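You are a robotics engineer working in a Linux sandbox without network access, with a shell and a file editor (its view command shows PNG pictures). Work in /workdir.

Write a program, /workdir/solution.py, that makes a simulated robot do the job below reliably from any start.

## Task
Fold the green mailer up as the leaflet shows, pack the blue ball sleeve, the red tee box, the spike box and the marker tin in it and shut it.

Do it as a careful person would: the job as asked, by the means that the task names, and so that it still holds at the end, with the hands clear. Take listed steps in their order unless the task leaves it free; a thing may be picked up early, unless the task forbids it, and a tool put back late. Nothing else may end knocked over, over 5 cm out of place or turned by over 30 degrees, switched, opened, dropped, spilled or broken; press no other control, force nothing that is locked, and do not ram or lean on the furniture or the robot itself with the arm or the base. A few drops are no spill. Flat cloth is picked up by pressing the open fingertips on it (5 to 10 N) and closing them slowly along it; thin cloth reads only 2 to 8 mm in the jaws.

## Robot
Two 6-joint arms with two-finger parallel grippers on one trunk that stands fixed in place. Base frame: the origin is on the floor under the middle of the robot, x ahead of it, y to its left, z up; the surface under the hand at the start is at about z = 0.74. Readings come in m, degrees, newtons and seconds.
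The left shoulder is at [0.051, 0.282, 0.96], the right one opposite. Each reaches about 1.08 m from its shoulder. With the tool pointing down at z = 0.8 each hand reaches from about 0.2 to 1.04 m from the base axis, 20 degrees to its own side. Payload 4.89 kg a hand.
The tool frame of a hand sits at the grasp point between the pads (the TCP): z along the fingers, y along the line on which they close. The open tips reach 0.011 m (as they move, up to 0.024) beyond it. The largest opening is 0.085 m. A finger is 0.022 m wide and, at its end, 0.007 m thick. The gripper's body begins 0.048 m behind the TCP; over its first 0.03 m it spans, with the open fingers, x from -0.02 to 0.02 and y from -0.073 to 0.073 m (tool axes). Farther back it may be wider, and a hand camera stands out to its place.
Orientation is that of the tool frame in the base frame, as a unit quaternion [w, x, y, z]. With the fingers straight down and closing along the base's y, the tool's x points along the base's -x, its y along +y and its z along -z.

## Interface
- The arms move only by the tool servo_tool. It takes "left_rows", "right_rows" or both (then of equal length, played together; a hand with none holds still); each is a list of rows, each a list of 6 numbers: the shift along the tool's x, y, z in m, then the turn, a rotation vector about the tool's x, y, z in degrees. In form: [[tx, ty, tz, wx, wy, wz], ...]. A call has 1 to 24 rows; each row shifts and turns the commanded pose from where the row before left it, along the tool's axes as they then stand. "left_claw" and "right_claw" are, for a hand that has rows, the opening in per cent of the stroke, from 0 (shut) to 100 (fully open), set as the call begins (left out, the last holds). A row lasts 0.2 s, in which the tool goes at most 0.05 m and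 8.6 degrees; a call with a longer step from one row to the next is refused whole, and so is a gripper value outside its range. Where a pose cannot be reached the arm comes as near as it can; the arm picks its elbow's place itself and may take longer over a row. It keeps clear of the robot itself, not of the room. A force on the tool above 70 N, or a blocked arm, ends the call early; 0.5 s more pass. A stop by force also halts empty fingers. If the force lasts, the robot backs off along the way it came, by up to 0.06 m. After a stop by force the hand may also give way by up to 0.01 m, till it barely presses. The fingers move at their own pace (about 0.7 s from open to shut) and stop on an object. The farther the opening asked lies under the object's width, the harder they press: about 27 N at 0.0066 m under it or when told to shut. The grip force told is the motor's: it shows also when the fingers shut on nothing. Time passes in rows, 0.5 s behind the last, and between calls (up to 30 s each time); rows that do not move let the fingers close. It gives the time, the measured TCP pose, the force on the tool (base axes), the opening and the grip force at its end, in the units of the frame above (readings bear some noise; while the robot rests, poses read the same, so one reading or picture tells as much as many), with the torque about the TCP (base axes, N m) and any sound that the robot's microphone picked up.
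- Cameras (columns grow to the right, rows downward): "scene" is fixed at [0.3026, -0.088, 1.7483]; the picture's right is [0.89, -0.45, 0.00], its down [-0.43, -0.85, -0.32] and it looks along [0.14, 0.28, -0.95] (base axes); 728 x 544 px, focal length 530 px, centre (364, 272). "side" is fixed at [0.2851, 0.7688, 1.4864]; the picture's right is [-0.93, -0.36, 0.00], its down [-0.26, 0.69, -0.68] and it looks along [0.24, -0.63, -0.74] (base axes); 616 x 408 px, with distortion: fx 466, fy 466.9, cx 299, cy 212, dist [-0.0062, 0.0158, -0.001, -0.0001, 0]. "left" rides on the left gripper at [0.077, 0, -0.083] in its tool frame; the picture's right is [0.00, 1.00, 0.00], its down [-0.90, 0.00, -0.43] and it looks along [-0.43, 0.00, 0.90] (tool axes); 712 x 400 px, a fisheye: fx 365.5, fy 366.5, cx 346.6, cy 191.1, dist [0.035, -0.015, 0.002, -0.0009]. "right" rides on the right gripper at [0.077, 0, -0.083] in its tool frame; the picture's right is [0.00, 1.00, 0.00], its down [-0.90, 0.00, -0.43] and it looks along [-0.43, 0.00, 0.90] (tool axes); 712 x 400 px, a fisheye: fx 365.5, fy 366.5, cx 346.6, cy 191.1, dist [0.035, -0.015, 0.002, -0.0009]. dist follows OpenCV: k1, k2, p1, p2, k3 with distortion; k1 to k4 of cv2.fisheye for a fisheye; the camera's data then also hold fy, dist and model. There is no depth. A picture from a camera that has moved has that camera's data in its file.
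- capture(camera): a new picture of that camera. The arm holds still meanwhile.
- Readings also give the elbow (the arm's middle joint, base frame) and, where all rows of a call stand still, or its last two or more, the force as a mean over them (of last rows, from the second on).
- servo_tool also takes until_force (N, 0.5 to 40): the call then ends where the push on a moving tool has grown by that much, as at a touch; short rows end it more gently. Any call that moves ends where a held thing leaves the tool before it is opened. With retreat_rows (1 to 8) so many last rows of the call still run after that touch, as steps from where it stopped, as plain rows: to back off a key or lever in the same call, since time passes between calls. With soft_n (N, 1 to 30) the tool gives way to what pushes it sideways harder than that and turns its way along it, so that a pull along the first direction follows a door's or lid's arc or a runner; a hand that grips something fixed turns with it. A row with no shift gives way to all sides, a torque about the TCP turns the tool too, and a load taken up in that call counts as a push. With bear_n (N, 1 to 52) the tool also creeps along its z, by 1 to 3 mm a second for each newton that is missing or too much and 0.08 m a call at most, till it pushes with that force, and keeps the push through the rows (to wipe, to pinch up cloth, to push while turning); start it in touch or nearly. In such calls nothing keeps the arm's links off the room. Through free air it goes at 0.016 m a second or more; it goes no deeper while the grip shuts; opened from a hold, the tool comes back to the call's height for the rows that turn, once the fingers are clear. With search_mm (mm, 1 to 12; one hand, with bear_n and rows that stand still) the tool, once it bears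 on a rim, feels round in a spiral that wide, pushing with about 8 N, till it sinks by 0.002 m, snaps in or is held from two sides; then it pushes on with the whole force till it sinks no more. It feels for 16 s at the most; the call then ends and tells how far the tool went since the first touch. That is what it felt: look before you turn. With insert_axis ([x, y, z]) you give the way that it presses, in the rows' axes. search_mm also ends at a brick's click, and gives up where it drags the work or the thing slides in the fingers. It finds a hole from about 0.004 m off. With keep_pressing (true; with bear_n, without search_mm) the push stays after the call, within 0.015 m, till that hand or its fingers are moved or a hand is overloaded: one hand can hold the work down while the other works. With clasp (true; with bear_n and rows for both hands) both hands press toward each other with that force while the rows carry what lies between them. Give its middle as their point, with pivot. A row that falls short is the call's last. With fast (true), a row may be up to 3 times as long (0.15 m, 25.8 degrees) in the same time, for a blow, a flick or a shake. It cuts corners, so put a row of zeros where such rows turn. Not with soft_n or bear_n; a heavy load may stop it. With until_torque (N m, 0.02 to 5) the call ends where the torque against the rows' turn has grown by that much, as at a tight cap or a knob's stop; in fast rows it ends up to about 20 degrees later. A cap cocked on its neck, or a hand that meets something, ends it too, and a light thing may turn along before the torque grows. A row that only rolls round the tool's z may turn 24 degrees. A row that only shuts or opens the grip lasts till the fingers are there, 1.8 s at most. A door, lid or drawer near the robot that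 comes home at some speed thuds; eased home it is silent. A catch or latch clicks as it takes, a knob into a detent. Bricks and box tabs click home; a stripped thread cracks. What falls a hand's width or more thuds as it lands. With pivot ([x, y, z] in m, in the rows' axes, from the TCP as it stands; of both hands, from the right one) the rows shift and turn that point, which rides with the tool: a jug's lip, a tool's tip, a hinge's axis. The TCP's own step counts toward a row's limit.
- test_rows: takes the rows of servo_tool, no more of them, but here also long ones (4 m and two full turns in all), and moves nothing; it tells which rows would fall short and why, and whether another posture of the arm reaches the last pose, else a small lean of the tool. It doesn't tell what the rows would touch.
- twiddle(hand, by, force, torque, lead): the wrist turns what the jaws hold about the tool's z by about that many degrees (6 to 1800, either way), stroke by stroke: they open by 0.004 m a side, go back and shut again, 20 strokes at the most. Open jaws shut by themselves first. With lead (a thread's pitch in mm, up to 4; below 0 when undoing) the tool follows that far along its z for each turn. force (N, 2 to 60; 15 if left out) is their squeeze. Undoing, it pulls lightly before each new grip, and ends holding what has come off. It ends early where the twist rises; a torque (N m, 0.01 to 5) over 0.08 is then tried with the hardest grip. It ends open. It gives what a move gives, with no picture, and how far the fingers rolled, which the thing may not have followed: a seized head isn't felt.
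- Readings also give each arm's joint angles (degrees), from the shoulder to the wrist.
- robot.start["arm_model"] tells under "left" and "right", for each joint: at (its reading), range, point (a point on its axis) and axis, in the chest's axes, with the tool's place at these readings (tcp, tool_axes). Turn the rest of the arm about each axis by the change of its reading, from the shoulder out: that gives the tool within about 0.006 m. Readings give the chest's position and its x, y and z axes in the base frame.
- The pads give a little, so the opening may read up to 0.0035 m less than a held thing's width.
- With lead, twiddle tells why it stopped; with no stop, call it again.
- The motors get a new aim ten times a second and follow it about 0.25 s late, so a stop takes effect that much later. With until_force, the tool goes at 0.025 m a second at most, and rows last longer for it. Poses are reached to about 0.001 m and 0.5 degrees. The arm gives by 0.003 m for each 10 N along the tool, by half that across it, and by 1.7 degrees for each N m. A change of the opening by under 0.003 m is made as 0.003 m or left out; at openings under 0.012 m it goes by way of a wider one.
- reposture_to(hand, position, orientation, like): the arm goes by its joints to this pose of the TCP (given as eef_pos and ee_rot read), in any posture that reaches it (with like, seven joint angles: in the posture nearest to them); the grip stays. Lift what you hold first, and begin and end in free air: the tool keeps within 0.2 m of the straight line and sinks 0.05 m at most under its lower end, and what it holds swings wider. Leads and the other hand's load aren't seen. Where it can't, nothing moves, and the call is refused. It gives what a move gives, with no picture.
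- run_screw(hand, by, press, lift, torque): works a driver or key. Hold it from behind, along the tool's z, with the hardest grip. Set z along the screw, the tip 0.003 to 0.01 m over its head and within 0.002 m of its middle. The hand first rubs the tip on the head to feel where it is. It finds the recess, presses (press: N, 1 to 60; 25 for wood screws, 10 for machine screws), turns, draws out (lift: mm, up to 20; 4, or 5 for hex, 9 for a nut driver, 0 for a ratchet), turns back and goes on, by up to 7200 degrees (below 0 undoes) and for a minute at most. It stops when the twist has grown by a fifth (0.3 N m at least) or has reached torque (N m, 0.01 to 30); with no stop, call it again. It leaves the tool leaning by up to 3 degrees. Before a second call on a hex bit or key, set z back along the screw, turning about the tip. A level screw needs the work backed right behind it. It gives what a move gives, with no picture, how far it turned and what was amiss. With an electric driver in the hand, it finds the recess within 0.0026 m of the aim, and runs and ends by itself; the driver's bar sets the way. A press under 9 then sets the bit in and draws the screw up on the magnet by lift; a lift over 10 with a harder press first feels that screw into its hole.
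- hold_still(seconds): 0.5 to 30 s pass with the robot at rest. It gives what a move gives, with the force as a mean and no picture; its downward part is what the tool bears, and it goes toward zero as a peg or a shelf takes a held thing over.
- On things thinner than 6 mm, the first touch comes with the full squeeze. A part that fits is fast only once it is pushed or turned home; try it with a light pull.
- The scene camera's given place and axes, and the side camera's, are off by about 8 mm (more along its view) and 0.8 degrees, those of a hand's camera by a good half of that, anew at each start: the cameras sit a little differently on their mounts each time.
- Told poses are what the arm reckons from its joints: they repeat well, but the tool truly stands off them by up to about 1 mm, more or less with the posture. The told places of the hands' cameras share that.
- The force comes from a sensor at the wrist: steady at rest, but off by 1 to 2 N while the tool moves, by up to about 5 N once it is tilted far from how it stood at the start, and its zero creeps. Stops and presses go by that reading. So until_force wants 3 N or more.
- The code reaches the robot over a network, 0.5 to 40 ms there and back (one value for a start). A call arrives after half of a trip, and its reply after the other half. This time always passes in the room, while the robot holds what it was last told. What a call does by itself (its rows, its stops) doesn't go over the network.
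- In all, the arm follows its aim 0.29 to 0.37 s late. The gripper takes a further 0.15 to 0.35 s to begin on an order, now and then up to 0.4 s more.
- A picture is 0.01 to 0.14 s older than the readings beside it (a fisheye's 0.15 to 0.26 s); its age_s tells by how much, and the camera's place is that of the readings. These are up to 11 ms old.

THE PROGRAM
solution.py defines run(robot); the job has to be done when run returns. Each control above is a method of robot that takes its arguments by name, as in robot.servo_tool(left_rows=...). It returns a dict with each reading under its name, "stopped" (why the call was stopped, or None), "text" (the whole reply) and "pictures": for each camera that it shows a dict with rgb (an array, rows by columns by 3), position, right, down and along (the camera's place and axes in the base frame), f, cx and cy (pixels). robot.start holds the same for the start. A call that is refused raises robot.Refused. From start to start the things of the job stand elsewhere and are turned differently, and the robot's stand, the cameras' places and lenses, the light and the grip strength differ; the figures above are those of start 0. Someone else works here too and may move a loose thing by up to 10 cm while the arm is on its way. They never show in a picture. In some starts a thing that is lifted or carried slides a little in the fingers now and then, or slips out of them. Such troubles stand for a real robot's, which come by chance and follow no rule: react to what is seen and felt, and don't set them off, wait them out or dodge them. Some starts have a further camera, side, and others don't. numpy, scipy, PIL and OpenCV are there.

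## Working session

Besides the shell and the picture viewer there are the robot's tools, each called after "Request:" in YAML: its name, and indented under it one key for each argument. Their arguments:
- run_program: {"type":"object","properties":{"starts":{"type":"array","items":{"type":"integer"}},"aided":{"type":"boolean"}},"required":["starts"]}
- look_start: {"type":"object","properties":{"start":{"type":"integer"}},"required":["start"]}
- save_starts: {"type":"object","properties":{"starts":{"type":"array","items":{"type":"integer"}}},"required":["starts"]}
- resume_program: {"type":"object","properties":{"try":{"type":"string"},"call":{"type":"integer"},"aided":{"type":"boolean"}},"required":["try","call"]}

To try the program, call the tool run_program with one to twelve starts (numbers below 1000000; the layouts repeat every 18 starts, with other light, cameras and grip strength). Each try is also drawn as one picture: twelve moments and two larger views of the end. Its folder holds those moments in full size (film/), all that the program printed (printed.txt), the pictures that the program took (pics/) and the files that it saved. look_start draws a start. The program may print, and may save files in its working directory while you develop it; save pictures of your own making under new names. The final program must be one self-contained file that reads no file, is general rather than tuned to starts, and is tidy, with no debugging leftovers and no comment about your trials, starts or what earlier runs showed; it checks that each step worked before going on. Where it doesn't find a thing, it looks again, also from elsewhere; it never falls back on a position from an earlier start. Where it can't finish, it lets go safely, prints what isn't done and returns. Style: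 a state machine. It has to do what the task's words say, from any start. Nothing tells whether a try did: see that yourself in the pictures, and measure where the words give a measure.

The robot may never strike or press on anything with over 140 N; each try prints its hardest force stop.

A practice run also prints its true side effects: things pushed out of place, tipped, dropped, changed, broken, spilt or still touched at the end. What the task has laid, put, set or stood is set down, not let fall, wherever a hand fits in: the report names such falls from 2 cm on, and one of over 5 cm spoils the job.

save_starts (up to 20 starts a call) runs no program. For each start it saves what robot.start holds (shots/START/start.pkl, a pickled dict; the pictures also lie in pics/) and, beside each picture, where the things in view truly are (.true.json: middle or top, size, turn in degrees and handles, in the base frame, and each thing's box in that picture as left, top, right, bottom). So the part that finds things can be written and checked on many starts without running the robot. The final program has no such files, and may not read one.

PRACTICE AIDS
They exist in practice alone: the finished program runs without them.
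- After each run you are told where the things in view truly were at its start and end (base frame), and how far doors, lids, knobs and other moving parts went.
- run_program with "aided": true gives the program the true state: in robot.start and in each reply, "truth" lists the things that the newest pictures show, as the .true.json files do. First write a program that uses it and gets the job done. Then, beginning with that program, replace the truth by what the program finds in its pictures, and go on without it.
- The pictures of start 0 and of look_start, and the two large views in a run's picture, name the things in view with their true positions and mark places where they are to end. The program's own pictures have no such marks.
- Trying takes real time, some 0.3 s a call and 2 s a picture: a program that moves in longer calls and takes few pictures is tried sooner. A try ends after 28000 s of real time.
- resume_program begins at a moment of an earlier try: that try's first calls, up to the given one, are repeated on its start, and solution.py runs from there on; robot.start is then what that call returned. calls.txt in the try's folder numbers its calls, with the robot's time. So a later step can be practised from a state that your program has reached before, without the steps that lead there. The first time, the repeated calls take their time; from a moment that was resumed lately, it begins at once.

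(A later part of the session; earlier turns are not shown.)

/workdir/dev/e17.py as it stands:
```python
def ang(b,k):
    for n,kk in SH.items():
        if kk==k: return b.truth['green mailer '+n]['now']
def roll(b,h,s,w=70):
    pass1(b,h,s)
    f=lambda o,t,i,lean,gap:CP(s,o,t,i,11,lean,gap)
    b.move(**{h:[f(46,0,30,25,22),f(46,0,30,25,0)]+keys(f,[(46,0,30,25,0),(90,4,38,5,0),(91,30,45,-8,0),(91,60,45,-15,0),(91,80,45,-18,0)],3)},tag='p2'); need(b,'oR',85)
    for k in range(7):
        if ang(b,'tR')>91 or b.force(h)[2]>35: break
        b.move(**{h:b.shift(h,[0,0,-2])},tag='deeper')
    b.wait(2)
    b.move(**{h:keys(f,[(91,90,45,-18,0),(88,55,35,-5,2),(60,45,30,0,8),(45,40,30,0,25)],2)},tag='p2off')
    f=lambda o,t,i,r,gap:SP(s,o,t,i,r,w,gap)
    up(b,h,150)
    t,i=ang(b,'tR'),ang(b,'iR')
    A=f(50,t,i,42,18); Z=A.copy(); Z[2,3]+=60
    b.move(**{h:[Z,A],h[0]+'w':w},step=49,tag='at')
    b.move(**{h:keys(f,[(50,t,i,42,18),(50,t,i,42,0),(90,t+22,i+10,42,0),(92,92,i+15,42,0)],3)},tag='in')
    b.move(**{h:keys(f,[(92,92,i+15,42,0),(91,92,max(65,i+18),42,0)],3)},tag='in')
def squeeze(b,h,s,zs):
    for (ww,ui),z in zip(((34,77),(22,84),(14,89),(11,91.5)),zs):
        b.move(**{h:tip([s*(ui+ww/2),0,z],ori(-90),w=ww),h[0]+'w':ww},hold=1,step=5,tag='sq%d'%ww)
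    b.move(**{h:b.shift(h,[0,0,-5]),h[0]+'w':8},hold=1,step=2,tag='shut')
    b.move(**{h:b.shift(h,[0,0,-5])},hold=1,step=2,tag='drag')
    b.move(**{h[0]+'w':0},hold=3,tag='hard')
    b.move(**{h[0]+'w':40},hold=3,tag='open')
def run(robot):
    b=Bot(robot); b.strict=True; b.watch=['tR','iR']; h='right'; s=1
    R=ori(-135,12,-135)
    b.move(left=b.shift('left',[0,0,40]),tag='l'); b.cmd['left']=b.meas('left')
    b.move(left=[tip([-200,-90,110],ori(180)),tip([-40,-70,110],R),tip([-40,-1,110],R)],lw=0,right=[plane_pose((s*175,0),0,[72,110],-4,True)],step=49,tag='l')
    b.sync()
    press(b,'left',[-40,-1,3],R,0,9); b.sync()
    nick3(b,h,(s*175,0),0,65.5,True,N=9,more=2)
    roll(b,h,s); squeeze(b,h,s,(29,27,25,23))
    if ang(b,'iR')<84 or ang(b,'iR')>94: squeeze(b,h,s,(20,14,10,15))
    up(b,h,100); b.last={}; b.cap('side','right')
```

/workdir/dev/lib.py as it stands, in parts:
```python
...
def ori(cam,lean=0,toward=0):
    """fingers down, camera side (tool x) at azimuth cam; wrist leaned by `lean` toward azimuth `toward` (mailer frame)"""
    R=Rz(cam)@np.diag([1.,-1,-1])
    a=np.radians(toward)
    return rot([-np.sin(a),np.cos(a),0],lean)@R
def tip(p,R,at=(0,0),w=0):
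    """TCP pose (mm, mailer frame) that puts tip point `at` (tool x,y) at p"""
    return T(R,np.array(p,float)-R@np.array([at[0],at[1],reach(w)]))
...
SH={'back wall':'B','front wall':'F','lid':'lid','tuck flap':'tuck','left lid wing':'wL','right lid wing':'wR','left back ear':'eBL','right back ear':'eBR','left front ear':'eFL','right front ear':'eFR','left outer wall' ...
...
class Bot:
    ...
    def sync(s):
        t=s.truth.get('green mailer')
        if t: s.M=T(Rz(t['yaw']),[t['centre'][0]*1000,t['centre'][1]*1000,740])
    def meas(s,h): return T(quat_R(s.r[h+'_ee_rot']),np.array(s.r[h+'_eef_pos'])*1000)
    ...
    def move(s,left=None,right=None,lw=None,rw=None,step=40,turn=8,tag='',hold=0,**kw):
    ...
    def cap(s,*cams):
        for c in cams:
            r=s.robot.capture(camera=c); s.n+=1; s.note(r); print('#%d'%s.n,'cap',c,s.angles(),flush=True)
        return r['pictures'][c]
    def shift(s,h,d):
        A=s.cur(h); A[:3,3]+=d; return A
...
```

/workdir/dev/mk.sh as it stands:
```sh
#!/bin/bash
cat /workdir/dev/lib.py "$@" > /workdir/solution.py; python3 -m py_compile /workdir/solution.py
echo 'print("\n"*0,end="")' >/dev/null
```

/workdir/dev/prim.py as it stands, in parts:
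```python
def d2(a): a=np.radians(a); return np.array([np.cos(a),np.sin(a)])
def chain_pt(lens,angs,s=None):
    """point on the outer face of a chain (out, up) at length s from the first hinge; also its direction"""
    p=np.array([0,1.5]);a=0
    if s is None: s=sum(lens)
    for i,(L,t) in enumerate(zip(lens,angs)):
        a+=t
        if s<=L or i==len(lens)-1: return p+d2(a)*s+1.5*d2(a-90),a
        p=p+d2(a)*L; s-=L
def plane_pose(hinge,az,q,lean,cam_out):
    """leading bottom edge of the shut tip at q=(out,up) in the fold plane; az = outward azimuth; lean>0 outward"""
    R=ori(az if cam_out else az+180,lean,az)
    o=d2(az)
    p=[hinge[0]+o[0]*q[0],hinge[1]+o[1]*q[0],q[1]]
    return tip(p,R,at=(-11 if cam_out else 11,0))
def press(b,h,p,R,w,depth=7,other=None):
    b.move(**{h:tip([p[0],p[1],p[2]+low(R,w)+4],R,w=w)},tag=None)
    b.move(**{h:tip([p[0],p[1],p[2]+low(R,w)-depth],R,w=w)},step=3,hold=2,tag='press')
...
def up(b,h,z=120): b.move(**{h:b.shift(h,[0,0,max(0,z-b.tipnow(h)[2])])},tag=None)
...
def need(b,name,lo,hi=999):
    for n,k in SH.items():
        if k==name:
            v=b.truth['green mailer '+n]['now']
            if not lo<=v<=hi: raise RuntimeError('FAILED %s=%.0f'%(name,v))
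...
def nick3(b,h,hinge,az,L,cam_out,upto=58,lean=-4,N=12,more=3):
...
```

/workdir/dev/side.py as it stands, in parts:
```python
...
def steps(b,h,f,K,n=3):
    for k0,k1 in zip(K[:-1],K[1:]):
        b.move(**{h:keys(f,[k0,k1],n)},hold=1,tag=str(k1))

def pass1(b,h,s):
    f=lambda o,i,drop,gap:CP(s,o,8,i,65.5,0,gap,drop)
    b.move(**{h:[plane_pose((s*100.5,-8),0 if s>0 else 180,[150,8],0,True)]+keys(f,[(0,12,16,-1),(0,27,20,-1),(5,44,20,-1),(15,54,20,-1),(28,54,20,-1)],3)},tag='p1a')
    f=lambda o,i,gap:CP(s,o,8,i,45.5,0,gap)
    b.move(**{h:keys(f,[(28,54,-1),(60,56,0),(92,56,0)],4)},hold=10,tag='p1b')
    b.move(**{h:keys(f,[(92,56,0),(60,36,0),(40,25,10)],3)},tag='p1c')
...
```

```bash
cd /workdir/runs; cut -c1-190 036_start4/log.txt | sed 's/ | [-0-9 ]* y[-0-9]* t0//' | tail -n +8
```

```text
#11 free t213 R [261.2  -2.   60.4] F[-0.2  0.2  0.2] w0 tR=-1 iR=20 (l23)
#12 p1a t216 R [178.1  -9.4  82.9] F[2.2 1.4 0.2] w0 oR=24 tR=14 iR=54 (l23)
#13 p1b t221 R [67.3 -9.4 96.5] F[0.5 1.2 1.5] w0 oR=88 tR=12 iR=56 (l23)
#14 p1c t223 R [192.9  -9.4  90.5] F[-0.1  0.2 -0.6] w0 oR=45 tR=1 iR=29 (l23)
#15 p2 t227 R [92.4 -9.2 72.8] F[-0.4  0.   8.8] w0 eBR=90 oR=90 tR=55 iR=54 (l23)
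#16 deeper t227 R [92.3 -9.4 71.7] F[-0.5 -0.3 10.3] w0 tR=64 iR=46 (l24)
#17 deeper t228 R [92.1 -9.2 70.3] F[-0.2  1.4 11.8] w0 tR=77 iR=38 (l23)
#18 deeper t229 R [92.3 -9.3 68.4] F[ 0.1 -0.4 11.9] w0 tR=92 iR=32 (l23)
#19 wait t232 eFR=91 tR=95 (l23) (r11)
#20 p2off t233 R [179.3  -9.9  77.8] F[-0.1  0.4 -0.1] w0 oR=49 tR=51 (l23)
#22 at t238 R [171.   -1.4 104.6] F[-0.5  0.8 -0.1] w70 (l23)
#23 in t241 R [96.9 -1.7 39. ] F[-2.2  2.1  1.9] w71 eFR=89 oR=85 tR=54 iR=82 (l24)
#24 in t242 R [110.4  -1.6  31.2] F[-2.  -0.3 -0.1] w70 oR=88 tR=75 iR=80 (l23)
#25 sq34 t244 R [94.2 -1.3 30.4] F[-0.7  0.3  1.1] w35 tR=82 iR=75 (l23)
#26 sq22 t245 R [94.6 -1.2 27.7] F[-2.3 -1.2  1. ] w22 tR=84 iR=84 (l23)
   STOP 27 stopped in row 2 (left hand): the force on the tool passed its limit at 70 N (the readings are from after the stop); the commanded pose is now the measured one
#27 sq14 t246 R [94.3 -0.8 28.1] F[1.8 0.7 1.3] w18 tR=81 iR=88 stopped in row 2 (left hand): the force on the tool passed its limit at 70 N (the readings are from after the st
#27 ABORT t246 L [-40.8  -1.3   5. ] F[0.7 0.2 1. ] w0 R [94.3 -0.8 28.1] F[1.8 0.7 1.3] w18 stopped in row 2 (left hand): the force on the tool passed its limit at 70 N (the r
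```

```bash
cd /workdir/dev; python3 - <<'E'
s=open('e17.py').read()
a=s.index('def squeeze'); z=s.index('def run')
s=s[:a]+'''def squeeze(b,h,s,zs):
    for ww,z in zip((26,19,15,12),zs):
        b.move(**{h:tip([s*(102.3-ww/2),0,z],ori(-90),w=ww),h[0]+'w':ww},hold=1,step=5,tag='sq%d'%ww)
        if ww==19: b.move(left=b.shift('left',[0,0,15]),tag='holder off')
    b.move(**{h:b.shift(h,[0,0,-2]),h[0]+'w':8},hold=1,step=2,tag='shut')
    b.move(**{h:b.shift(h,[0,0,-5])},hold=1,step=2,tag='drag')
    b.move(**{h[0]+'w':0},hold=3,tag='hard')
    b.move(**{h[0]+'w':20},hold=3,tag='open')
    b.move(**{h[0]+'w':40},hold=3,tag='open')
'''+s[z:]
s=s.replace("    if ang(b,'iR')<84 or ang(b,'iR')>94: squeeze(b,h,s,(20,14,10,15))\n","")
s=s.replace("(90,t+22,i+10,42,0),(92,92,i+15,42,0)],3)","(90,t+15,i+8,42,0),(92,t+25,i+12,42,0)],3)").replace("[(92,92,i+15,42,0),(91,92,max(65,i+18),42,0)]","[(92,t+25,i+12,42,0),(92,88,52,42,0),(91,90,65,42,0)]")
open('e17.py','w').write(s)
E
./mk.sh model.py prim.py side.py e17.py
```

```text
(no output)
```

Request:
resume_program:
  try: "030_start4"
  call: 74
  aided: true

```text
start 4: the program ran to its end; ended at 241 s after 24 calls; force stops 1, the hardest at 70 N; side effects: prize box is still touched; prize box right inner is still touched; picture: runs/037_start4/film.png
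truly, at the start (base frame, m): green mailer middle [0.429, 0.252, 0.741], turned -90.0 degrees; blue ball sleeve middle [0.549, -0.045, 0.772], turned -19.0 degrees; green mailer inside top [0.433, 0.252, 0.743], turned -90.0 degrees; red tee box middle [0.524, -0.119, 0.76], turned -19.0 degrees; spike box middle [0.457, -0.178, 0.762], turned -19.0 degrees; marker tin middle [0.543, -0.207, 0.759], turned -19.0 degrees; prize goods board middle [0.524, -0.119, 0.744], turned -19.0 degrees; green mailer back wall middle [0.519, 0.252, 0.741], turned to -0.0 degrees (shut 90.0, open 0.0); green mailer right back ear middle [0.518, 0.13, 0.741], turned to 0.0 degrees (shut 90.0, open 0.0); green mailer lid middle [0.608, 0.253, 0.741], turned to -0.0 degrees (shut 90.0, open 0.0); green mailer right lid wing middle [0.608, 0.138, 0.741], turned to 0.0 degrees (shut 90.0, open 0.0); green mailer right outer wall middle [0.43, 0.118, 0.741], turned to -0.0 degrees (shut 90.0, open 0.0); green mailer right wall top middle [0.43, 0.081, 0.741], turned to 0.0 degrees (shut 90.0, open 0.0); green mailer left back ear middle [0.517, 0.375, 0.741], turned to 0.0 degrees (shut 90.0, open 0.0); green mailer tuck flap middle [0.692, 0.253, 0.741], turned to -0.0 degrees (shut 90.0, open 0.0); green mailer right inner wall middle [0.43, 0.044, 0.741], turned to 0.0 degrees (shut 90.0, open 0.0)
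truly, at the end (base frame, m): green mailer middle [0.432, 0.25, 0.741], turned -87.0 degrees; blue ball sleeve middle [0.549, -0.045, 0.772], turned -19.0 degrees; green mailer inside top [0.436, 0.251, 0.743], turned -87.0 degrees; red tee box middle [0.524, -0.119, 0.76], turned -19.0 degrees; spike box middle [0.457, -0.178, 0.762], turned -19.0 degrees; marker tin middle [0.543, -0.207, 0.759], turned -19.0 degrees; green mailer right outer wall middle [0.437, 0.147, 0.775], turned to 85.8 degrees (shut 90.0, open 0.0); green mailer right wall top middle [0.437, 0.148, 0.81], turned to 58.7 degrees (shut 90.0, open 0.0); green mailer right inner wall middle [0.436, 0.174, 0.79], turned to 78.7 degrees (shut 90.0, open 0.0); green mailer right front ear middle [0.405, 0.151, 0.774], turned to 89.1 degrees (shut 90.0, open 0.0); green mailer right back ear middle [0.469, 0.154, 0.774], turned to 89.1 degrees (shut 90.0, open 0.0); green mailer left front ear middle [0.395, 0.347, 0.774], turned to 88.9 degrees (shut 90.0, open 0.0); green mailer left back ear middle [0.459, 0.348, 0.774], turned to 93.8 degrees (shut 90.0, open 0.0); green mailer front wall middle [0.375, 0.248, 0.775], turned to 89.0 degrees (shut 90.0, open 0.0); green mailer back wall middle [0.489, 0.253, 0.775], turned to 89.0 degrees (shut 90.0, open 0.0); green mailer left outer wall middle [0.426, 0.385, 0.742], turned to 0.2 degrees (shut 90.0, open 0.0)
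truly, parts that move: green mailer back wall turns from 90 (shut) to 0 (open) degrees: -0 at the start, -0 to 89.3 on the way, 89 at the end; green mailer right back ear turns from 90 (shut) to 0 (open) degrees: 0 at the start, 0 to 90.3 on the way, 89.1 at the end; green mailer lid turns from 90 (shut) to 0 (open) degrees: -0 at the start, -0 to 1.3 on the way, 1.3 at the end; green mailer right lid wing turns from 90 (shut) to 0 (open) degrees: 0 at the start, -0.8 to 0 on the way, -0.8 at the end; green mailer right outer wall turns from 90 (shut) to 0 (open) degrees: -0 at the start, -0 to 89.4 on the way, 85.8 at the end; green mailer right wall top turns from 90 (shut) to 0 (open) degrees: 0 at the start, -0.5 to 94.9 on the way, 58.7 at the end; green mailer left back ear turns from 90 (shut) to 0 (open) degrees: 0 at the start, 0 to 93.9 on the way, 93.8 at the end; green mailer tuck flap turns from 90 (shut) to 0 (open) degrees: -0 at the start, -0 to 5.4 on the way, 5.4 at the end
```

```bash
cd /workdir/runs; cut -c1-220 037_start4/log.txt | sed 's/ | [-0-9 ]* y[-0-9]* t0//' | tail -n +16
```

```text
#19 wait t231 eFR=89 tR=95 (l23) (r12)
#20 p2off t233 R [179.4  -8.7  77.5] F[-0.1  0.7  0.4] w0 oR=49 tR=52 (l23)
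#22 at t237 R [169.6  -0.9 103.3] F[ 0.2  0.4 -0.2] w70 (l23)
#23 in t240 R [88.6 -0.6 51.2] F[-0.7 -0.5  5.3] w71 oR=80 tR=55 iR=67 (l23)
   STOP 24 stopped in row 6 (left hand): the force on the tool passed its limit at 70 N (the readings are from after the stop); the commanded pose is now the measured one
#24 in t241 R [100.   -0.5  36. ] F[-0.1  0.9  0.7] w70 oR=86 tR=59 iR=79 stopped in row 6 (left hand): the force on the tool passed its limit at 70 N (the readings are from after the stop); the commanded p
#24 ABORT t241 L [-40.5  -0.4   5.1] F[1.8 1.  0.3] w0 R [100.   -0.5  36. ] F[-0.1  0.9  0.7] w70 stopped in row 6 (left hand): the force on the tool passed its limit at 70 N (the readings are from after t
```

```bash
cd /workdir/dev; cat > e18.py <<'E'
def ang(b,k):
    for n,kk in SH.items():
        if kk==k: return b.truth['green mailer '+n]['now']
def SP2(s,o,t,i,r,lean,gap,w):
    a=o+t+i; c=7. if a+lean<180 else 0.
    q,a=chain_pt((67.5,7,65.5),(o,t,i),74.5+r+c); q=q+gap*d2(a-90)
    return tip([s*(100.5+q[0]),0,q[1]],ori(-90,lean,90-90*s),at=(0,s*(w/2+c)),w=w)
def merged(b,h,s):
    w=28; f=lambda *a:SP2(s,*a,w)
    A=f(46,0,30,11,38,22); Z=A.copy(); Z[:3,3]+=[s*20,0,30]
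    b.move(**{h:[Z,A],h[0]+'w':w},step=49,tag='at')
    steps(b,h,f,[(46,0,30,11,38,22),(46,0,30,11,38,0),(90,4,36,11,18,0),(91,30,42,11,5,-1),(91,60,42,11,0,-2.5),(91,92,40,11,0,-3.5),(91,92,55,13,0,-4)])
    need(b,'oR',80)
    b.move(left=b.shift('left',[0,0,15]),tag='holder off')
    for ww,z in ((19,52),(15,44),(12,32),(11,18)):
        b.move(**{h:tip([s*(102.3-ww/2),0,z],ori(-90),w=ww),h[0]+'w':ww},hold=1,step=5,tag='sq%d'%ww)
    b.move(**{h:b.shift(h,[0,0,-2]),h[0]+'w':8},hold=1,step=2,tag='shut')
    b.move(**{h:b.shift(h,[0,0,-5])},hold=1,step=2,tag='drag')
    b.move(**{h[0]+'w':0},hold=3,tag='hard')
    b.move(**{h[0]+'w':20},hold=3,tag='open')
    b.move(**{h[0]+'w':40},hold=3,tag='open')
def run(robot):
    b=Bot(robot); b.strict=True; b.watch=['tR','iR']; h='right'; s=1
    R=ori(-135,12,-135)
    b.move(left=b.shift('left',[0,0,40]),tag='l'); b.cmd['left']=b.meas('left')
    b.move(left=[tip([-200,-90,110],ori(180)),tip([-40,-70,110],R),tip([-40,-1,110],R)],lw=0,right=[plane_pose((s*175,0),0,[72,110],-4,True)],step=49,tag='l')
    b.sync()
    press(b,'left',[-40,-1,3],R,0,7); b.sync()
    nick3(b,h,(s*175,0),0,65.5,True,N=9,more=2)
    pass1(b,h,s); merged(b,h,s)
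    up(b,h,100); b.last={}; b.cap('side','right')
E
./mk.sh model.py prim.py side.py e18.py
```

```text
(no output)
```

Request:
resume_program:
  try: "030_start4"
  call: 74
  aided: true

```text
start 4: the program ran to its end; ended at 255 s after 34 calls; force stops 0; side effects: prize box is still touched; prize box right side is still touched; prize box right inner is still touched; picture: runs/038_start4/film.png
truly, at the start (base frame, m): green mailer middle [0.429, 0.252, 0.741], turned -90.0 degrees; blue ball sleeve middle [0.549, -0.045, 0.772], turned -19.0 degrees; green mailer inside top [0.433, 0.252, 0.743], turned -90.0 degrees; red tee box middle [0.524, -0.119, 0.76], turned -19.0 degrees; spike box middle [0.457, -0.178, 0.762], turned -19.0 degrees; marker tin middle [0.543, -0.207, 0.759], turned -19.0 degrees; prize goods board middle [0.524, -0.119, 0.744], turned -19.0 degrees; green mailer back wall middle [0.519, 0.252, 0.741], turned to -0.0 degrees (shut 90.0, open 0.0); green mailer right back ear middle [0.518, 0.13, 0.741], turned to 0.0 degrees (shut 90.0, open 0.0); green mailer lid middle [0.608, 0.253, 0.741], turned to -0.0 degrees (shut 90.0, open 0.0); green mailer right lid wing middle [0.608, 0.138, 0.741], turned to 0.0 degrees (shut 90.0, open 0.0); green mailer right outer wall middle [0.43, 0.118, 0.741], turned to -0.0 degrees (shut 90.0, open 0.0); green mailer right wall top middle [0.43, 0.081, 0.741], turned to 0.0 degrees (shut 90.0, open 0.0); green mailer left back ear middle [0.517, 0.375, 0.741], turned to 0.0 degrees (shut 90.0, open 0.0); green mailer tuck flap middle [0.692, 0.253, 0.741], turned to -0.0 degrees (shut 90.0, open 0.0); green mailer right inner wall middle [0.43, 0.044, 0.741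], turned to 0.0 degrees (shut 90.0, open 0.0)
truly, at the end (base frame, m): green mailer middle [0.432, 0.235, 0.764], turned -86.0 degrees; blue ball sleeve middle [0.549, -0.045, 0.772], turned -19.0 degrees; green mailer inside top [0.436, 0.236, 0.765], turned -86.0 degrees; red tee box middle [0.524, -0.119, 0.76], turned -19.0 degrees; spike box middle [0.457, -0.178, 0.762], turned -19.0 degrees; marker tin middle [0.543, -0.207, 0.759], turned -19.0 degrees; green mailer right wall top middle [0.438, 0.141, 0.855], turned to 33.3 degrees (shut 90.0, open 0.0); green mailer right inner wall middle [0.436, 0.17, 0.84], turned to 87.6 degrees (shut 90.0, open 0.0); green mailer right outer wall middle [0.438, 0.138, 0.818], turned to 79.6 degrees (shut 90.0, open 0.0); green mailer left front ear middle [0.393, 0.336, 0.775], turned to 88.4 degrees (shut 90.0, open 0.0); green mailer left back ear middle [0.458, 0.337, 0.776], turned to 93.4 degrees (shut 90.0, open 0.0); green mailer right front ear middle [0.405, 0.144, 0.816], turned to 89.0 degrees (shut 90.0, open 0.0); green mailer left outer wall middle [0.424, 0.367, 0.742], turned to 11.0 degrees (shut 90.0, open 0.0); green mailer right lid wing middle [0.496, 0.152, 0.907], turned to -0.8 degrees (shut 90.0, open 0.0); green mailer front wall middle [0.374, 0.238, 0.796], turned to 88.1 degrees (shut 90.0, open 0.0); green mailer back wall middle [0.489, 0.246, 0.797], turned to 88.8 degrees (shut 90.0, open 0.0)
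truly, parts that move: green mailer back wall turns from 90 (shut) to 0 (open) degrees: -0 at the start, -0 to 89.3 on the way, 88.8 at the end; green mailer right back ear turns from 90 (shut) to 0 (open) degrees: 0 at the start, 0 to 90.2 on the way, 88.9 at the end; green mailer lid turns from 90 (shut) to 0 (open) degrees: -0 at the start, -0 to 1.3 on the way, 1.3 at the end; green mailer right lid wing turns from 90 (shut) to 0 (open) degrees: 0 at the start, -0.8 to 0 on the way, -0.8 at the end; green mailer right outer wall turns from 90 (shut) to 0 (open) degrees: -0 at the start, -0.1 to 90.4 on the way, 79.6 at the end; green mailer right wall top turns from 90 (shut) to 0 (open) degrees: 0 at the start, -0.7 to 60.4 on the way, 33.3 at the end; green mailer left back ear turns from 90 (shut) to 0 (open) degrees: 0 at the start, 0 to 93.9 on the way, 93.4 at the end; green mailer tuck flap turns from 90 (shut) to 0 (open) degrees: -0 at the start, -0 to 5.4 on the way, 5.4 at the end
```

```bash
cd /workdir/runs; cut -c1-220 038_start4/log.txt | sed 's/ | [-0-9 ]* y[-0-9]* t0//' | tail -n +10
```

```text
#13 p1b t220 R [67.3 -9.4 96.1] F[0.1 1.1 1.8] w0 oR=88 iR=57 (l20)
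#14 p1c t222 R [192.6  -9.3  90.6] F[-0.3  0.5 -0.2] w0 oR=44 tR=1 iR=30 (l20)
#15 at t226 R [196.5  -1.7  54.6] F[ 1.2  0.1 -0.8] w28 (l20)
#16 (46, 0, 30, 11, 38, 0) t227 R [174.5  -1.9  59.1] F[ 1.   0.5 -1.2] w28 oR=46 (l20)
#17 (90, 4, 36, 11, 18, 0) t230 R [109.9  -0.7  84. ] F[ 1.6 -0.5 -0.5] w28 eBR=90 oR=90 iR=32 (l20)
#18 (91, 30, 42, 11, 5, -1) t231 R [100.1  -0.4  80.5] F[1.8 0.9 4.2] w28 tR=13 iR=55 (l20)
#19 (91, 60, 42, 11, 0, -2.5) t232 R [97.1 -0.  72.6] F[4.  1.1 8.3] w29 tR=15 iR=86 (l20)
#20 (91, 92, 40, 11, 0, -3.5) t234 R [98.7 -0.1 63.2] F[-1.7  0.1  7.7] w29 oR=85 tR=11 iR=118 (l19)
#21 (91, 92, 55, 13, 0, -4) t235 R [99.1 -0.1 62.7] F[-4.3  1.1 12.2] w30 eFR=89 (l20)
#22 holder off t236 L [-39.9  -1.4  12.9] F[1.5 1.  0.6] w0 | 0 1 7 y0 t3 (r11)
   STOP 23 stopped in row 3 (right hand): the held thing left the tool; the commanded pose is now the measured one
#23 sq19 t238 R [92.7 -0.3 52.5] F[0.5 0.2 0.7] w18 oR=90 tR=8 iR=140 stopped in row 3 (right hand): the held thing left the tool; the commanded pose is now the measured one
#24 sq15 t240 R [93.3  0.  49.1] F[-1.  -1.8 11.6] w16 tR=17 iR=138
#25 sq12 t242 R [96.3  0.9 35.9] F[ 1.4 -0.4 10.3] w14 tR=44 iR=127
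#26 sq11 t244 R [97.3  0.6 20.4] F[2.4 0.8 5.8] w12 tR=53 iR=123
#27 shut t246 R [97.4  0.1 17.8] F[ 2.9 -0.6  7.2] w9 tR=59 iR=120
#28 drag t247 R [96.7  0.5 14.2] F[0.4 0.5 7.8] w9
#29 hard t249 R [96.8  0.5 13.9] F[ 0.7 -0.2  8.2] w9
#30 open t252 R [96.8  0.3 14.1] F[0.1 0.1 0.1] w20 tR=50 iR=118
#31 open t254 R [96.8  0.6 17. ] F[-0.6  0.4  0.7] w40 oR=89 tR=44 iR=111
#33 cap side F=88 eBL=93 eBR=89 eFL=88 eFR=89 oL=11 oR=80 tR=33 iR=88 | 19 0 24 y1 t12
#34 cap right B=89 | 19 0 24 y1 t12
```

```bash
cd /workdir/dev; python3 - <<'E'
s=open('e18.py').read()
a=s.index('    A=f(46'); z=s.index("    for ww,z in")
s=s[:a]+'''    A=f(46,0,30,0,38,22); Z=A.copy(); Z[:3,3]+=[s*20,0,30]
    b.move(**{h:[Z,A],h[0]+'w':w},step=49,tag='at')
    steps(b,h,f,[(46,0,30,0,38,22),(46,0,30,0,38,0),(90,4,34,0,18,0),(91,20,40,0,3,-2)])
    for u,z in ((96.5,73),(95.5,69),(94,66),(88,64),(83,59)):
        b.move(**{h:tip([s*(u+w/2),0,z],ori(-90),w=w)},step=3,tag='pad %d %d'%(u,z))
    need(b,'oR',80)
'''+s[z:]
s=s.replace("hold=1,step=5,tag='sq%d'%ww)\n","hold=1,step=5,tag='sq%d'%ww)\n        if ww==15: b.move(left=b.shift('left',[0,0,15]),tag='holder off')\n").replace("((19,52),(15,44),(12,32),(11,18))","((19,50),(15,38),(12,26),(11,16))")
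s=s.replace("    up(b,h,100); b.last={}","    b.last={}")
open('e18.py','w').write(s)
E
./mk.sh model.py prim.py side.py e18.py
```

```text
(no output)
```

Request:
resume_program:
  try: "030_start4"
  call: 74
  aided: true

```text
start 4: the program ran to its end; ended at 261 s after 35 calls; force stops 0; side effects: prize box right side is still touched; prize box right inner is still touched; picture: runs/039_start4/film.png
truly, at the start (base frame, m): green mailer middle [0.429, 0.252, 0.741], turned -90.0 degrees; blue ball sleeve middle [0.549, -0.045, 0.772], turned -19.0 degrees; green mailer inside top [0.433, 0.252, 0.743], turned -90.0 degrees; red tee box middle [0.524, -0.119, 0.76], turned -19.0 degrees; spike box middle [0.457, -0.178, 0.762], turned -19.0 degrees; marker tin middle [0.543, -0.207, 0.759], turned -19.0 degrees; prize goods board middle [0.524, -0.119, 0.744], turned -19.0 degrees; green mailer back wall middle [0.519, 0.252, 0.741], turned to -0.0 degrees (shut 90.0, open 0.0); green mailer right back ear middle [0.518, 0.13, 0.741], turned to 0.0 degrees (shut 90.0, open 0.0); green mailer lid middle [0.608, 0.253, 0.741], turned to -0.0 degrees (shut 90.0, open 0.0); green mailer right lid wing middle [0.608, 0.138, 0.741], turned to 0.0 degrees (shut 90.0, open 0.0); green mailer right outer wall middle [0.43, 0.118, 0.741], turned to -0.0 degrees (shut 90.0, open 0.0); green mailer right wall top middle [0.43, 0.081, 0.741], turned to 0.0 degrees (shut 90.0, open 0.0); green mailer left back ear middle [0.517, 0.375, 0.741], turned to 0.0 degrees (shut 90.0, open 0.0); green mailer tuck flap middle [0.692, 0.253, 0.741], turned to -0.0 degrees (shut 90.0, open 0.0); green mailer right inner wall middle [0.43, 0.044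, 0.741], turned to 0.0 degrees (shut 90.0, open 0.0)
truly, at the end (base frame, m): green mailer middle [0.432, 0.253, 0.741], turned -87.0 degrees; blue ball sleeve middle [0.549, -0.045, 0.772], turned -19.0 degrees; green mailer inside top [0.436, 0.254, 0.743], turned -87.0 degrees; red tee box middle [0.524, -0.119, 0.76], turned -19.0 degrees; spike box middle [0.457, -0.178, 0.762], turned -19.0 degrees; marker tin middle [0.543, -0.207, 0.759], turned -19.0 degrees; green mailer right wall top middle [0.437, 0.148, 0.809], turned to 76.4 degrees (shut 90.0, open 0.0); green mailer right inner wall middle [0.436, 0.182, 0.798], turned to 42.1 degrees (shut 90.0, open 0.0); green mailer right outer wall middle [0.437, 0.149, 0.775], turned to 83.1 degrees (shut 90.0, open 0.0); green mailer right front ear middle [0.405, 0.154, 0.774], turned to 89.4 degrees (shut 90.0, open 0.0); green mailer left front ear middle [0.395, 0.35, 0.774], turned to 88.9 degrees (shut 90.0, open 0.0); green mailer left back ear middle [0.459, 0.351, 0.774], turned to 93.8 degrees (shut 90.0, open 0.0); green mailer front wall middle [0.375, 0.251, 0.775], turned to 88.9 degrees (shut 90.0, open 0.0); green mailer back wall middle [0.489, 0.256, 0.775], turned to 89.0 degrees (shut 90.0, open 0.0); green mailer right lid wing middle [0.496, 0.142, 0.863], turned to -0.8 degrees (shut 90.0, open 0.0); green mailer left outer wall middle [0.425, 0.388, 0.742], turned to 0.1 degrees (shut 90.0, open 0.0)
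truly, parts that move: green mailer back wall turns from 90 (shut) to 0 (open) degrees: -0 at the start, -0 to 89.3 on the way, 89 at the end; green mailer right back ear turns from 90 (shut) to 0 (open) degrees: 0 at the start, 0 to 91 on the way, 89.3 at the end; green mailer lid turns from 90 (shut) to 0 (open) degrees: -0 at the start, -0 to 1.3 on the way, 1.3 at the end; green mailer right lid wing turns from 90 (shut) to 0 (open) degrees: 0 at the start, -0.8 to 0 on the way, -0.8 at the end; green mailer right outer wall turns from 90 (shut) to 0 (open) degrees: -0 at the start, -0.1 to 90.4 on the way, 83.1 at the end; green mailer right wall top turns from 90 (shut) to 0 (open) degrees: 0 at the start, -0.5 to 91.6 on the way, 76.4 at the end; green mailer left back ear turns from 90 (shut) to 0 (open) degrees: 0 at the start, 0 to 93.9 on the way, 93.8 at the end; green mailer tuck flap turns from 90 (shut) to 0 (open) degrees: -0 at the start, -0 to 5.4 on the way, 5.4 at the end
```

```bash
cd /workdir/runs; cut -c1-220 039_start4/log.txt | sed 's/ | [-0-9 ]* y[-0-9]* t0//' | tail -n +12
```

```text
#15 at t226 R [193.1  -2.2  42.9] F[ 1.3  0.  -0.7] w28 eBR=90 (l17)
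#16 (46, 0, 30, 0, 38, 0) t227 R [172.4  -2.2  48.4] F[ 1.1  0.2 -1.2] w28 (l17)
#17 (90, 4, 34, 0, 18, 0) t229 R [117.3  -1.8  76.4] F[ 1.  -0.1 -0.5] w28 oR=89 (l17)
#18 (91, 20, 40, 0, 3, -2) t230 R [111.5  -1.2  79.2] F[2.  1.4 2.1] w28 oR=90 tR=9 iR=37 (l17)
#19 pad 96 73 t231 R [110.   -1.3  77.2] F[1.1 1.8 6.7] w29 tR=11 iR=44 (l17)
#20 pad 95 69 t232 R [108.4  -1.   74.1] F[-0.1  0.6  9.7] w30 iR=48 (l17)
#21 pad 94 66 t234 R [107.3  -1.4  69.4] F[0.9 1.  6.1] w31 oR=87 (l16)
#22 pad 88 64 t235 R [102.8  -1.7  65.6] F[ 4.2 -0.8  3.3] w31 oR=90 tR=15 (l17)
#23 pad 83 59 t236 R [98.  -1.8 60.4] F[ 4.6 -0.   4.3] w32 tR=21 iR=52 (l17)
#24 sq19 t237 R [92.4 -1.5 57. ] F[ 1.1 -1.4 14.2] w29 tR=45 iR=44 (l16)
#25 sq15 t239 R [94.3 -1.4 43.9] F[ 0.1  0.9 10.1] w35 oR=87 tR=51 iR=48 (l16)
#26 holder off t240 L [-40.5  -0.6  13.6] F[ 1.3  0.2 -0.9] w0 (r10)
#27 sq12 t242 R [95.5 -1.3 32.5] F[-0.2  0.  12.2] w37 tR=70 iR=44
#28 sq11 t243 R [94.6 -0.7 29.8] F[ 0.2 -2.1 27. ] w38 tR=88 iR=35
   STOP 29 stopped in row 2 (right hand): the held thing left the tool; the commanded pose is now the measured one
#29 shut t245 R [94.4 -0.7 30.5] F[ 0.5 -0.3  3. ] w38 eFR=90 tR=86 iR=33 stopped in row 2 (right hand): the held thing left the tool; the commanded pose is now the measured one
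#30 drag t246 R [93.6 -0.6 29.9] F[ 0.7 -1.6 11. ] w38 tR=90
#31 hard t252 R [93.6 -0.6 29.6] F[ 0.9 -0.9 11.1] w38
#32 open t259 R [93.7 -0.4 30.6] F[0.8 0.4 2.6] w37 tR=86
#33 open t261 R [93.3 -0.4 32.9] F[0.1 0.6 4.1] w49 oR=83 tR=76 iR=42
#34 cap side B=89 F=89 eBL=94 eBR=89 eFL=89 eFR=89 oR=83 tR=76 iR=42
#35 cap right
```

```bash
cd /workdir; ls; ls dev; ls runs | tail -20; cat dev/lib.py
```

```text
__pycache__
dev
pics
runs
shots
solution.py
start0
v
cam.py
e1.py
e10.py
e11.py
e12.py
e13.py
e14.py
e15.py
e16.py
e17.py
e18.py
e2.py
e3.py
e4.py
e5.py
e6.py
e7.py
e8.py
e9.py
ear_search.py
film.py
geo.py
layouts.pkl
lib.py
mk.sh
model.py
mont.py
prim.py
side.py
t1.py
t2.py
025_start4
026_start4
027_start4
028_start4
029_start22
029_start4
029_start40
030_start22
030_start4
030_start40
030_start58
031_start4
032_start4
033_start4
034_start4
035_start4
036_start4
037_start4
038_start4
039_start4
import numpy as np, time, json, pickle, os
from scipy.spatial.transform import Rotation as Rot
np.set_printoptions(precision=1,suppress=True,linewidth=200)
def quat_R(q): return Rot.from_quat([q[1],q[2],q[3],q[0]]).as_matrix()
def rot(ax,d):
    ax=np.array(ax,float); return Rot.from_rotvec(ax/np.linalg.norm(ax)*d,degrees=True).as_matrix()
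def Rz(d): return rot([0,0,1],d)
def Ry(d): return rot([0,1,0],d)
def Rx(d): return rot([1,0,0],d)
def T(R=np.eye(3),p=(0,0,0)):
    M=np.eye(4); M[:3,:3]=R; M[:3,3]=p; return M
def inv(M): return T(M[:3,:3].T,-M[:3,:3].T@M[:3,3])
def lerp(A,B,s):
    w=Rot.from_matrix(A[:3,:3].T@B[:3,:3]).as_rotvec()
    return T(A[:3,:3]@Rot.from_rotvec(w*s).as_matrix(),A[:3,3]*(1-s)+B[:3,3]*s)
def dist(A,B):
    return np.linalg.norm(A[:3,3]-B[:3,3]), np.degrees(Rot.from_matrix(A[:3,:3].T@B[:3,:3]).magnitude())
def reach(w):  # mm beyond the TCP at opening w mm
    return 24-(56.9-np.sqrt(57.15**2-(w/2-5.4)**2))
def ori(cam,lean=0,toward=0):
    """fingers down, camera side (tool x) at azimuth cam; wrist leaned by `lean` toward azimuth `toward` (mailer frame)"""
    R=Rz(cam)@np.diag([1.,-1,-1])
    a=np.radians(toward)
    return rot([-np.sin(a),np.cos(a),0],lean)@R
def tip(p,R,at=(0,0),w=0):
    """TCP pose (mm, mailer frame) that puts tip point `at` (tool x,y) at p"""
    return T(R,np.array(p,float)-R@np.array([at[0],at[1],reach(w)]))
def low(R,w=0):
    """height of tip centre over lowest tip corner"""
    return abs(R[2,0])*11+abs(R[2,1])*(w/2+7)
SH={'back wall':'B','front wall':'F','lid':'lid','tuck flap':'tuck','left lid wing':'wL','right lid wing':'wR','left back ear':'eBL','right back ear':'eBR','left front ear':'eFL','right front ear':'eFR','left outer wall':'oL','right outer wall':'oR','left wall top':'tL','right wall top':'tR','left inner wall':'iL','right inner wall':'iR'}
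HANDS=('left','right')
class Bot:
    def __init__(s,robot):
        s.robot=robot; s.r=robot.start; s.truth={}; s.note(s.r)
        s.cmd={h:s.meas(h) for h in HANDS}
        s.M=np.eye(4); s.n=0; s.watch=[]; s.last={}
        s.sync()
    def note(s,r):
        s.now={t['name']:t for t in r.get('truth',[])}
        s.truth.update(s.now)
    def sync(s):
        t=s.truth.get('green mailer')
        if t: s.M=T(Rz(t['yaw']),[t['centre'][0]*1000,t['centre'][1]*1000,740])
    def meas(s,h): return T(quat_R(s.r[h+'_ee_rot']),np.array(s.r[h+'_eef_pos'])*1000)
    def cur(s,h): return inv(s.M)@s.cmd[h]
    def act(s,h): return inv(s.M)@s.meas(h)
    def tipnow(s,h,at=(0,0)):
        return (s.act(h)@np.array([at[0],at[1],reach(s.r[h+'_gripper_width']*1000),1]))[:3]
    def force(s,h): return s.M[:3,:3].T@np.array(s.r[h+'_contact_force'])
    def angles(s):
        o=[]
        for n,k in SH.items():
            t=s.now.get('green mailer '+n)
            if t and abs(t['now']-s.last.get(k,0))>=1.5: o.append('%s=%.0f'%(k,t['now'])); s.last[k]=t['now']
            if not t and k in s.watch: o.append(k+'?')
        t=s.now.get('green mailer')
        if t:
            p=(inv(s.M)@np.append(np.array(t['centre'])*1000,1))[:3]
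            o.append('| %.0f %.0f %.0f y%.0f t%s'%(*p,t['yaw']-np.degrees(np.arctan2(s.M[1,0],s.M[0,0])),t.get('tilt')))
        return ' '.join(o)
    def log(s,tag,hs=HANDS):
        x=[l for l in s.r['text'].split('\n') if not l.startswith(('t:','left_','right_','chest','left joints','right joints','stops so'))]
        x=['(%s%.0f)'%(h[0],np.linalg.norm(s.force(h))) for h in HANDS if h not in hs and np.linalg.norm(s.force(h))>2.5]+x
        print('#%d'%s.n,tag,'t%.0f'%s.r['t'],*['%s %s F%s w%.0f'%(h[0].upper(),s.tipnow(h),s.force(h),s.r[h+'_gripper_width']*1000) for h in hs],s.angles(),*[l[:160] for l in x],flush=True)
    def move(s,left=None,right=None,lw=None,rw=None,step=40,turn=8,tag='',hold=0,**kw):
        P={h:([p] if isinstance(p,np.ndarray) else list(p)) for h,p in (('left',left),('right',right)) if p is not None}
        for h,w in (('left',lw),('right',rw)):
            if w is not None and h not in P: P[h]=[s.cur(h)]
        n=max(len(p) for p in P.values())
        for h in P: P[h]=[s.cmd[h]]+[s.M@p for p in P[h]]+[s.M@P[h][-1]]*(n-len(P[h]))
        Q={h:[] for h in P}
        for i in range(n):
            k=int(max([1]+[np.ceil(max(d/step,a/turn)-1e-6) for d,a in (dist(P[h][i],P[h][i+1]) for h in P)]))
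            for h in P: Q[h]+=[lerp(P[h][i],P[h][i+1],(j+1)/k) for j in range(k)]
        for h in P: Q[h]+=[Q[h][-1]]*hold
        N=len(next(iter(Q.values())))
        for i in range(0,N,24):
            a={}
            for h in Q:
                rows=[];A=s.cmd[h]
                for B in Q[h][i:i+24]:
                    D=inv(A)@B; A=B
                    rows.append([float(x) for x in list(D[:3,3]/1000)+list(Rot.from_matrix(D[:3,:3]).as_rotvec(degrees=True))])
                a[h+'_rows']=rows; s.cmd[h]=A
                w=lw if h=='left' else rw
                if w is not None and i==0: a[h+'_claw']=float(np.clip(w/85*100,0,100))
            s.r=s.robot.servo_tool(**a,**kw); s.n+=1; s.note(s.r)
            if s.r['stopped'] or 'out of reach' in s.r['text']:
                print('   STOP',s.n,s.r['stopped'])
                for h in Q: s.cmd[h]=s.meas(h)
                break
        if tag is not None: s.log(tag,list(P))
        if getattr(s,'strict',0) and ('out of reach' in s.r['text'] or 'passed its limit' in s.r['text']): s.log('ABORT'); raise SystemExit
        return s.r['stopped']
    def wait(s,t,tag='wait'):
        s.r=s.robot.hold_still(seconds=t); s.n+=1; s.note(s.r); s.log(tag,[])
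    def cap(s,*cams):
        for c in cams:
            r=s.robot.capture(camera=c); s.n+=1; s.note(r); print('#%d'%s.n,'cap',c,s.angles(),flush=True)
        return r['pictures'][c]
    def shift(s,h,d):
        A=s.cur(h); A[:3,3]+=d; return A
    def drift(s):
        for h in HANDS: print('  drift',h,(s.meas(h)-s.cmd[h])[:3,3],'%.2f'%dist(s.meas(h),s.cmd[h])[1],np.array(s.r[h+'_joint angles']))
import builtins
def print(*a,**k):
    k.pop('flush',None)
    with open('log.txt','a') as f: builtins.print(*a,file=f,**k)
def start_no(): return int(os.getcwd().split('start')[-1].split('_')[0])
```

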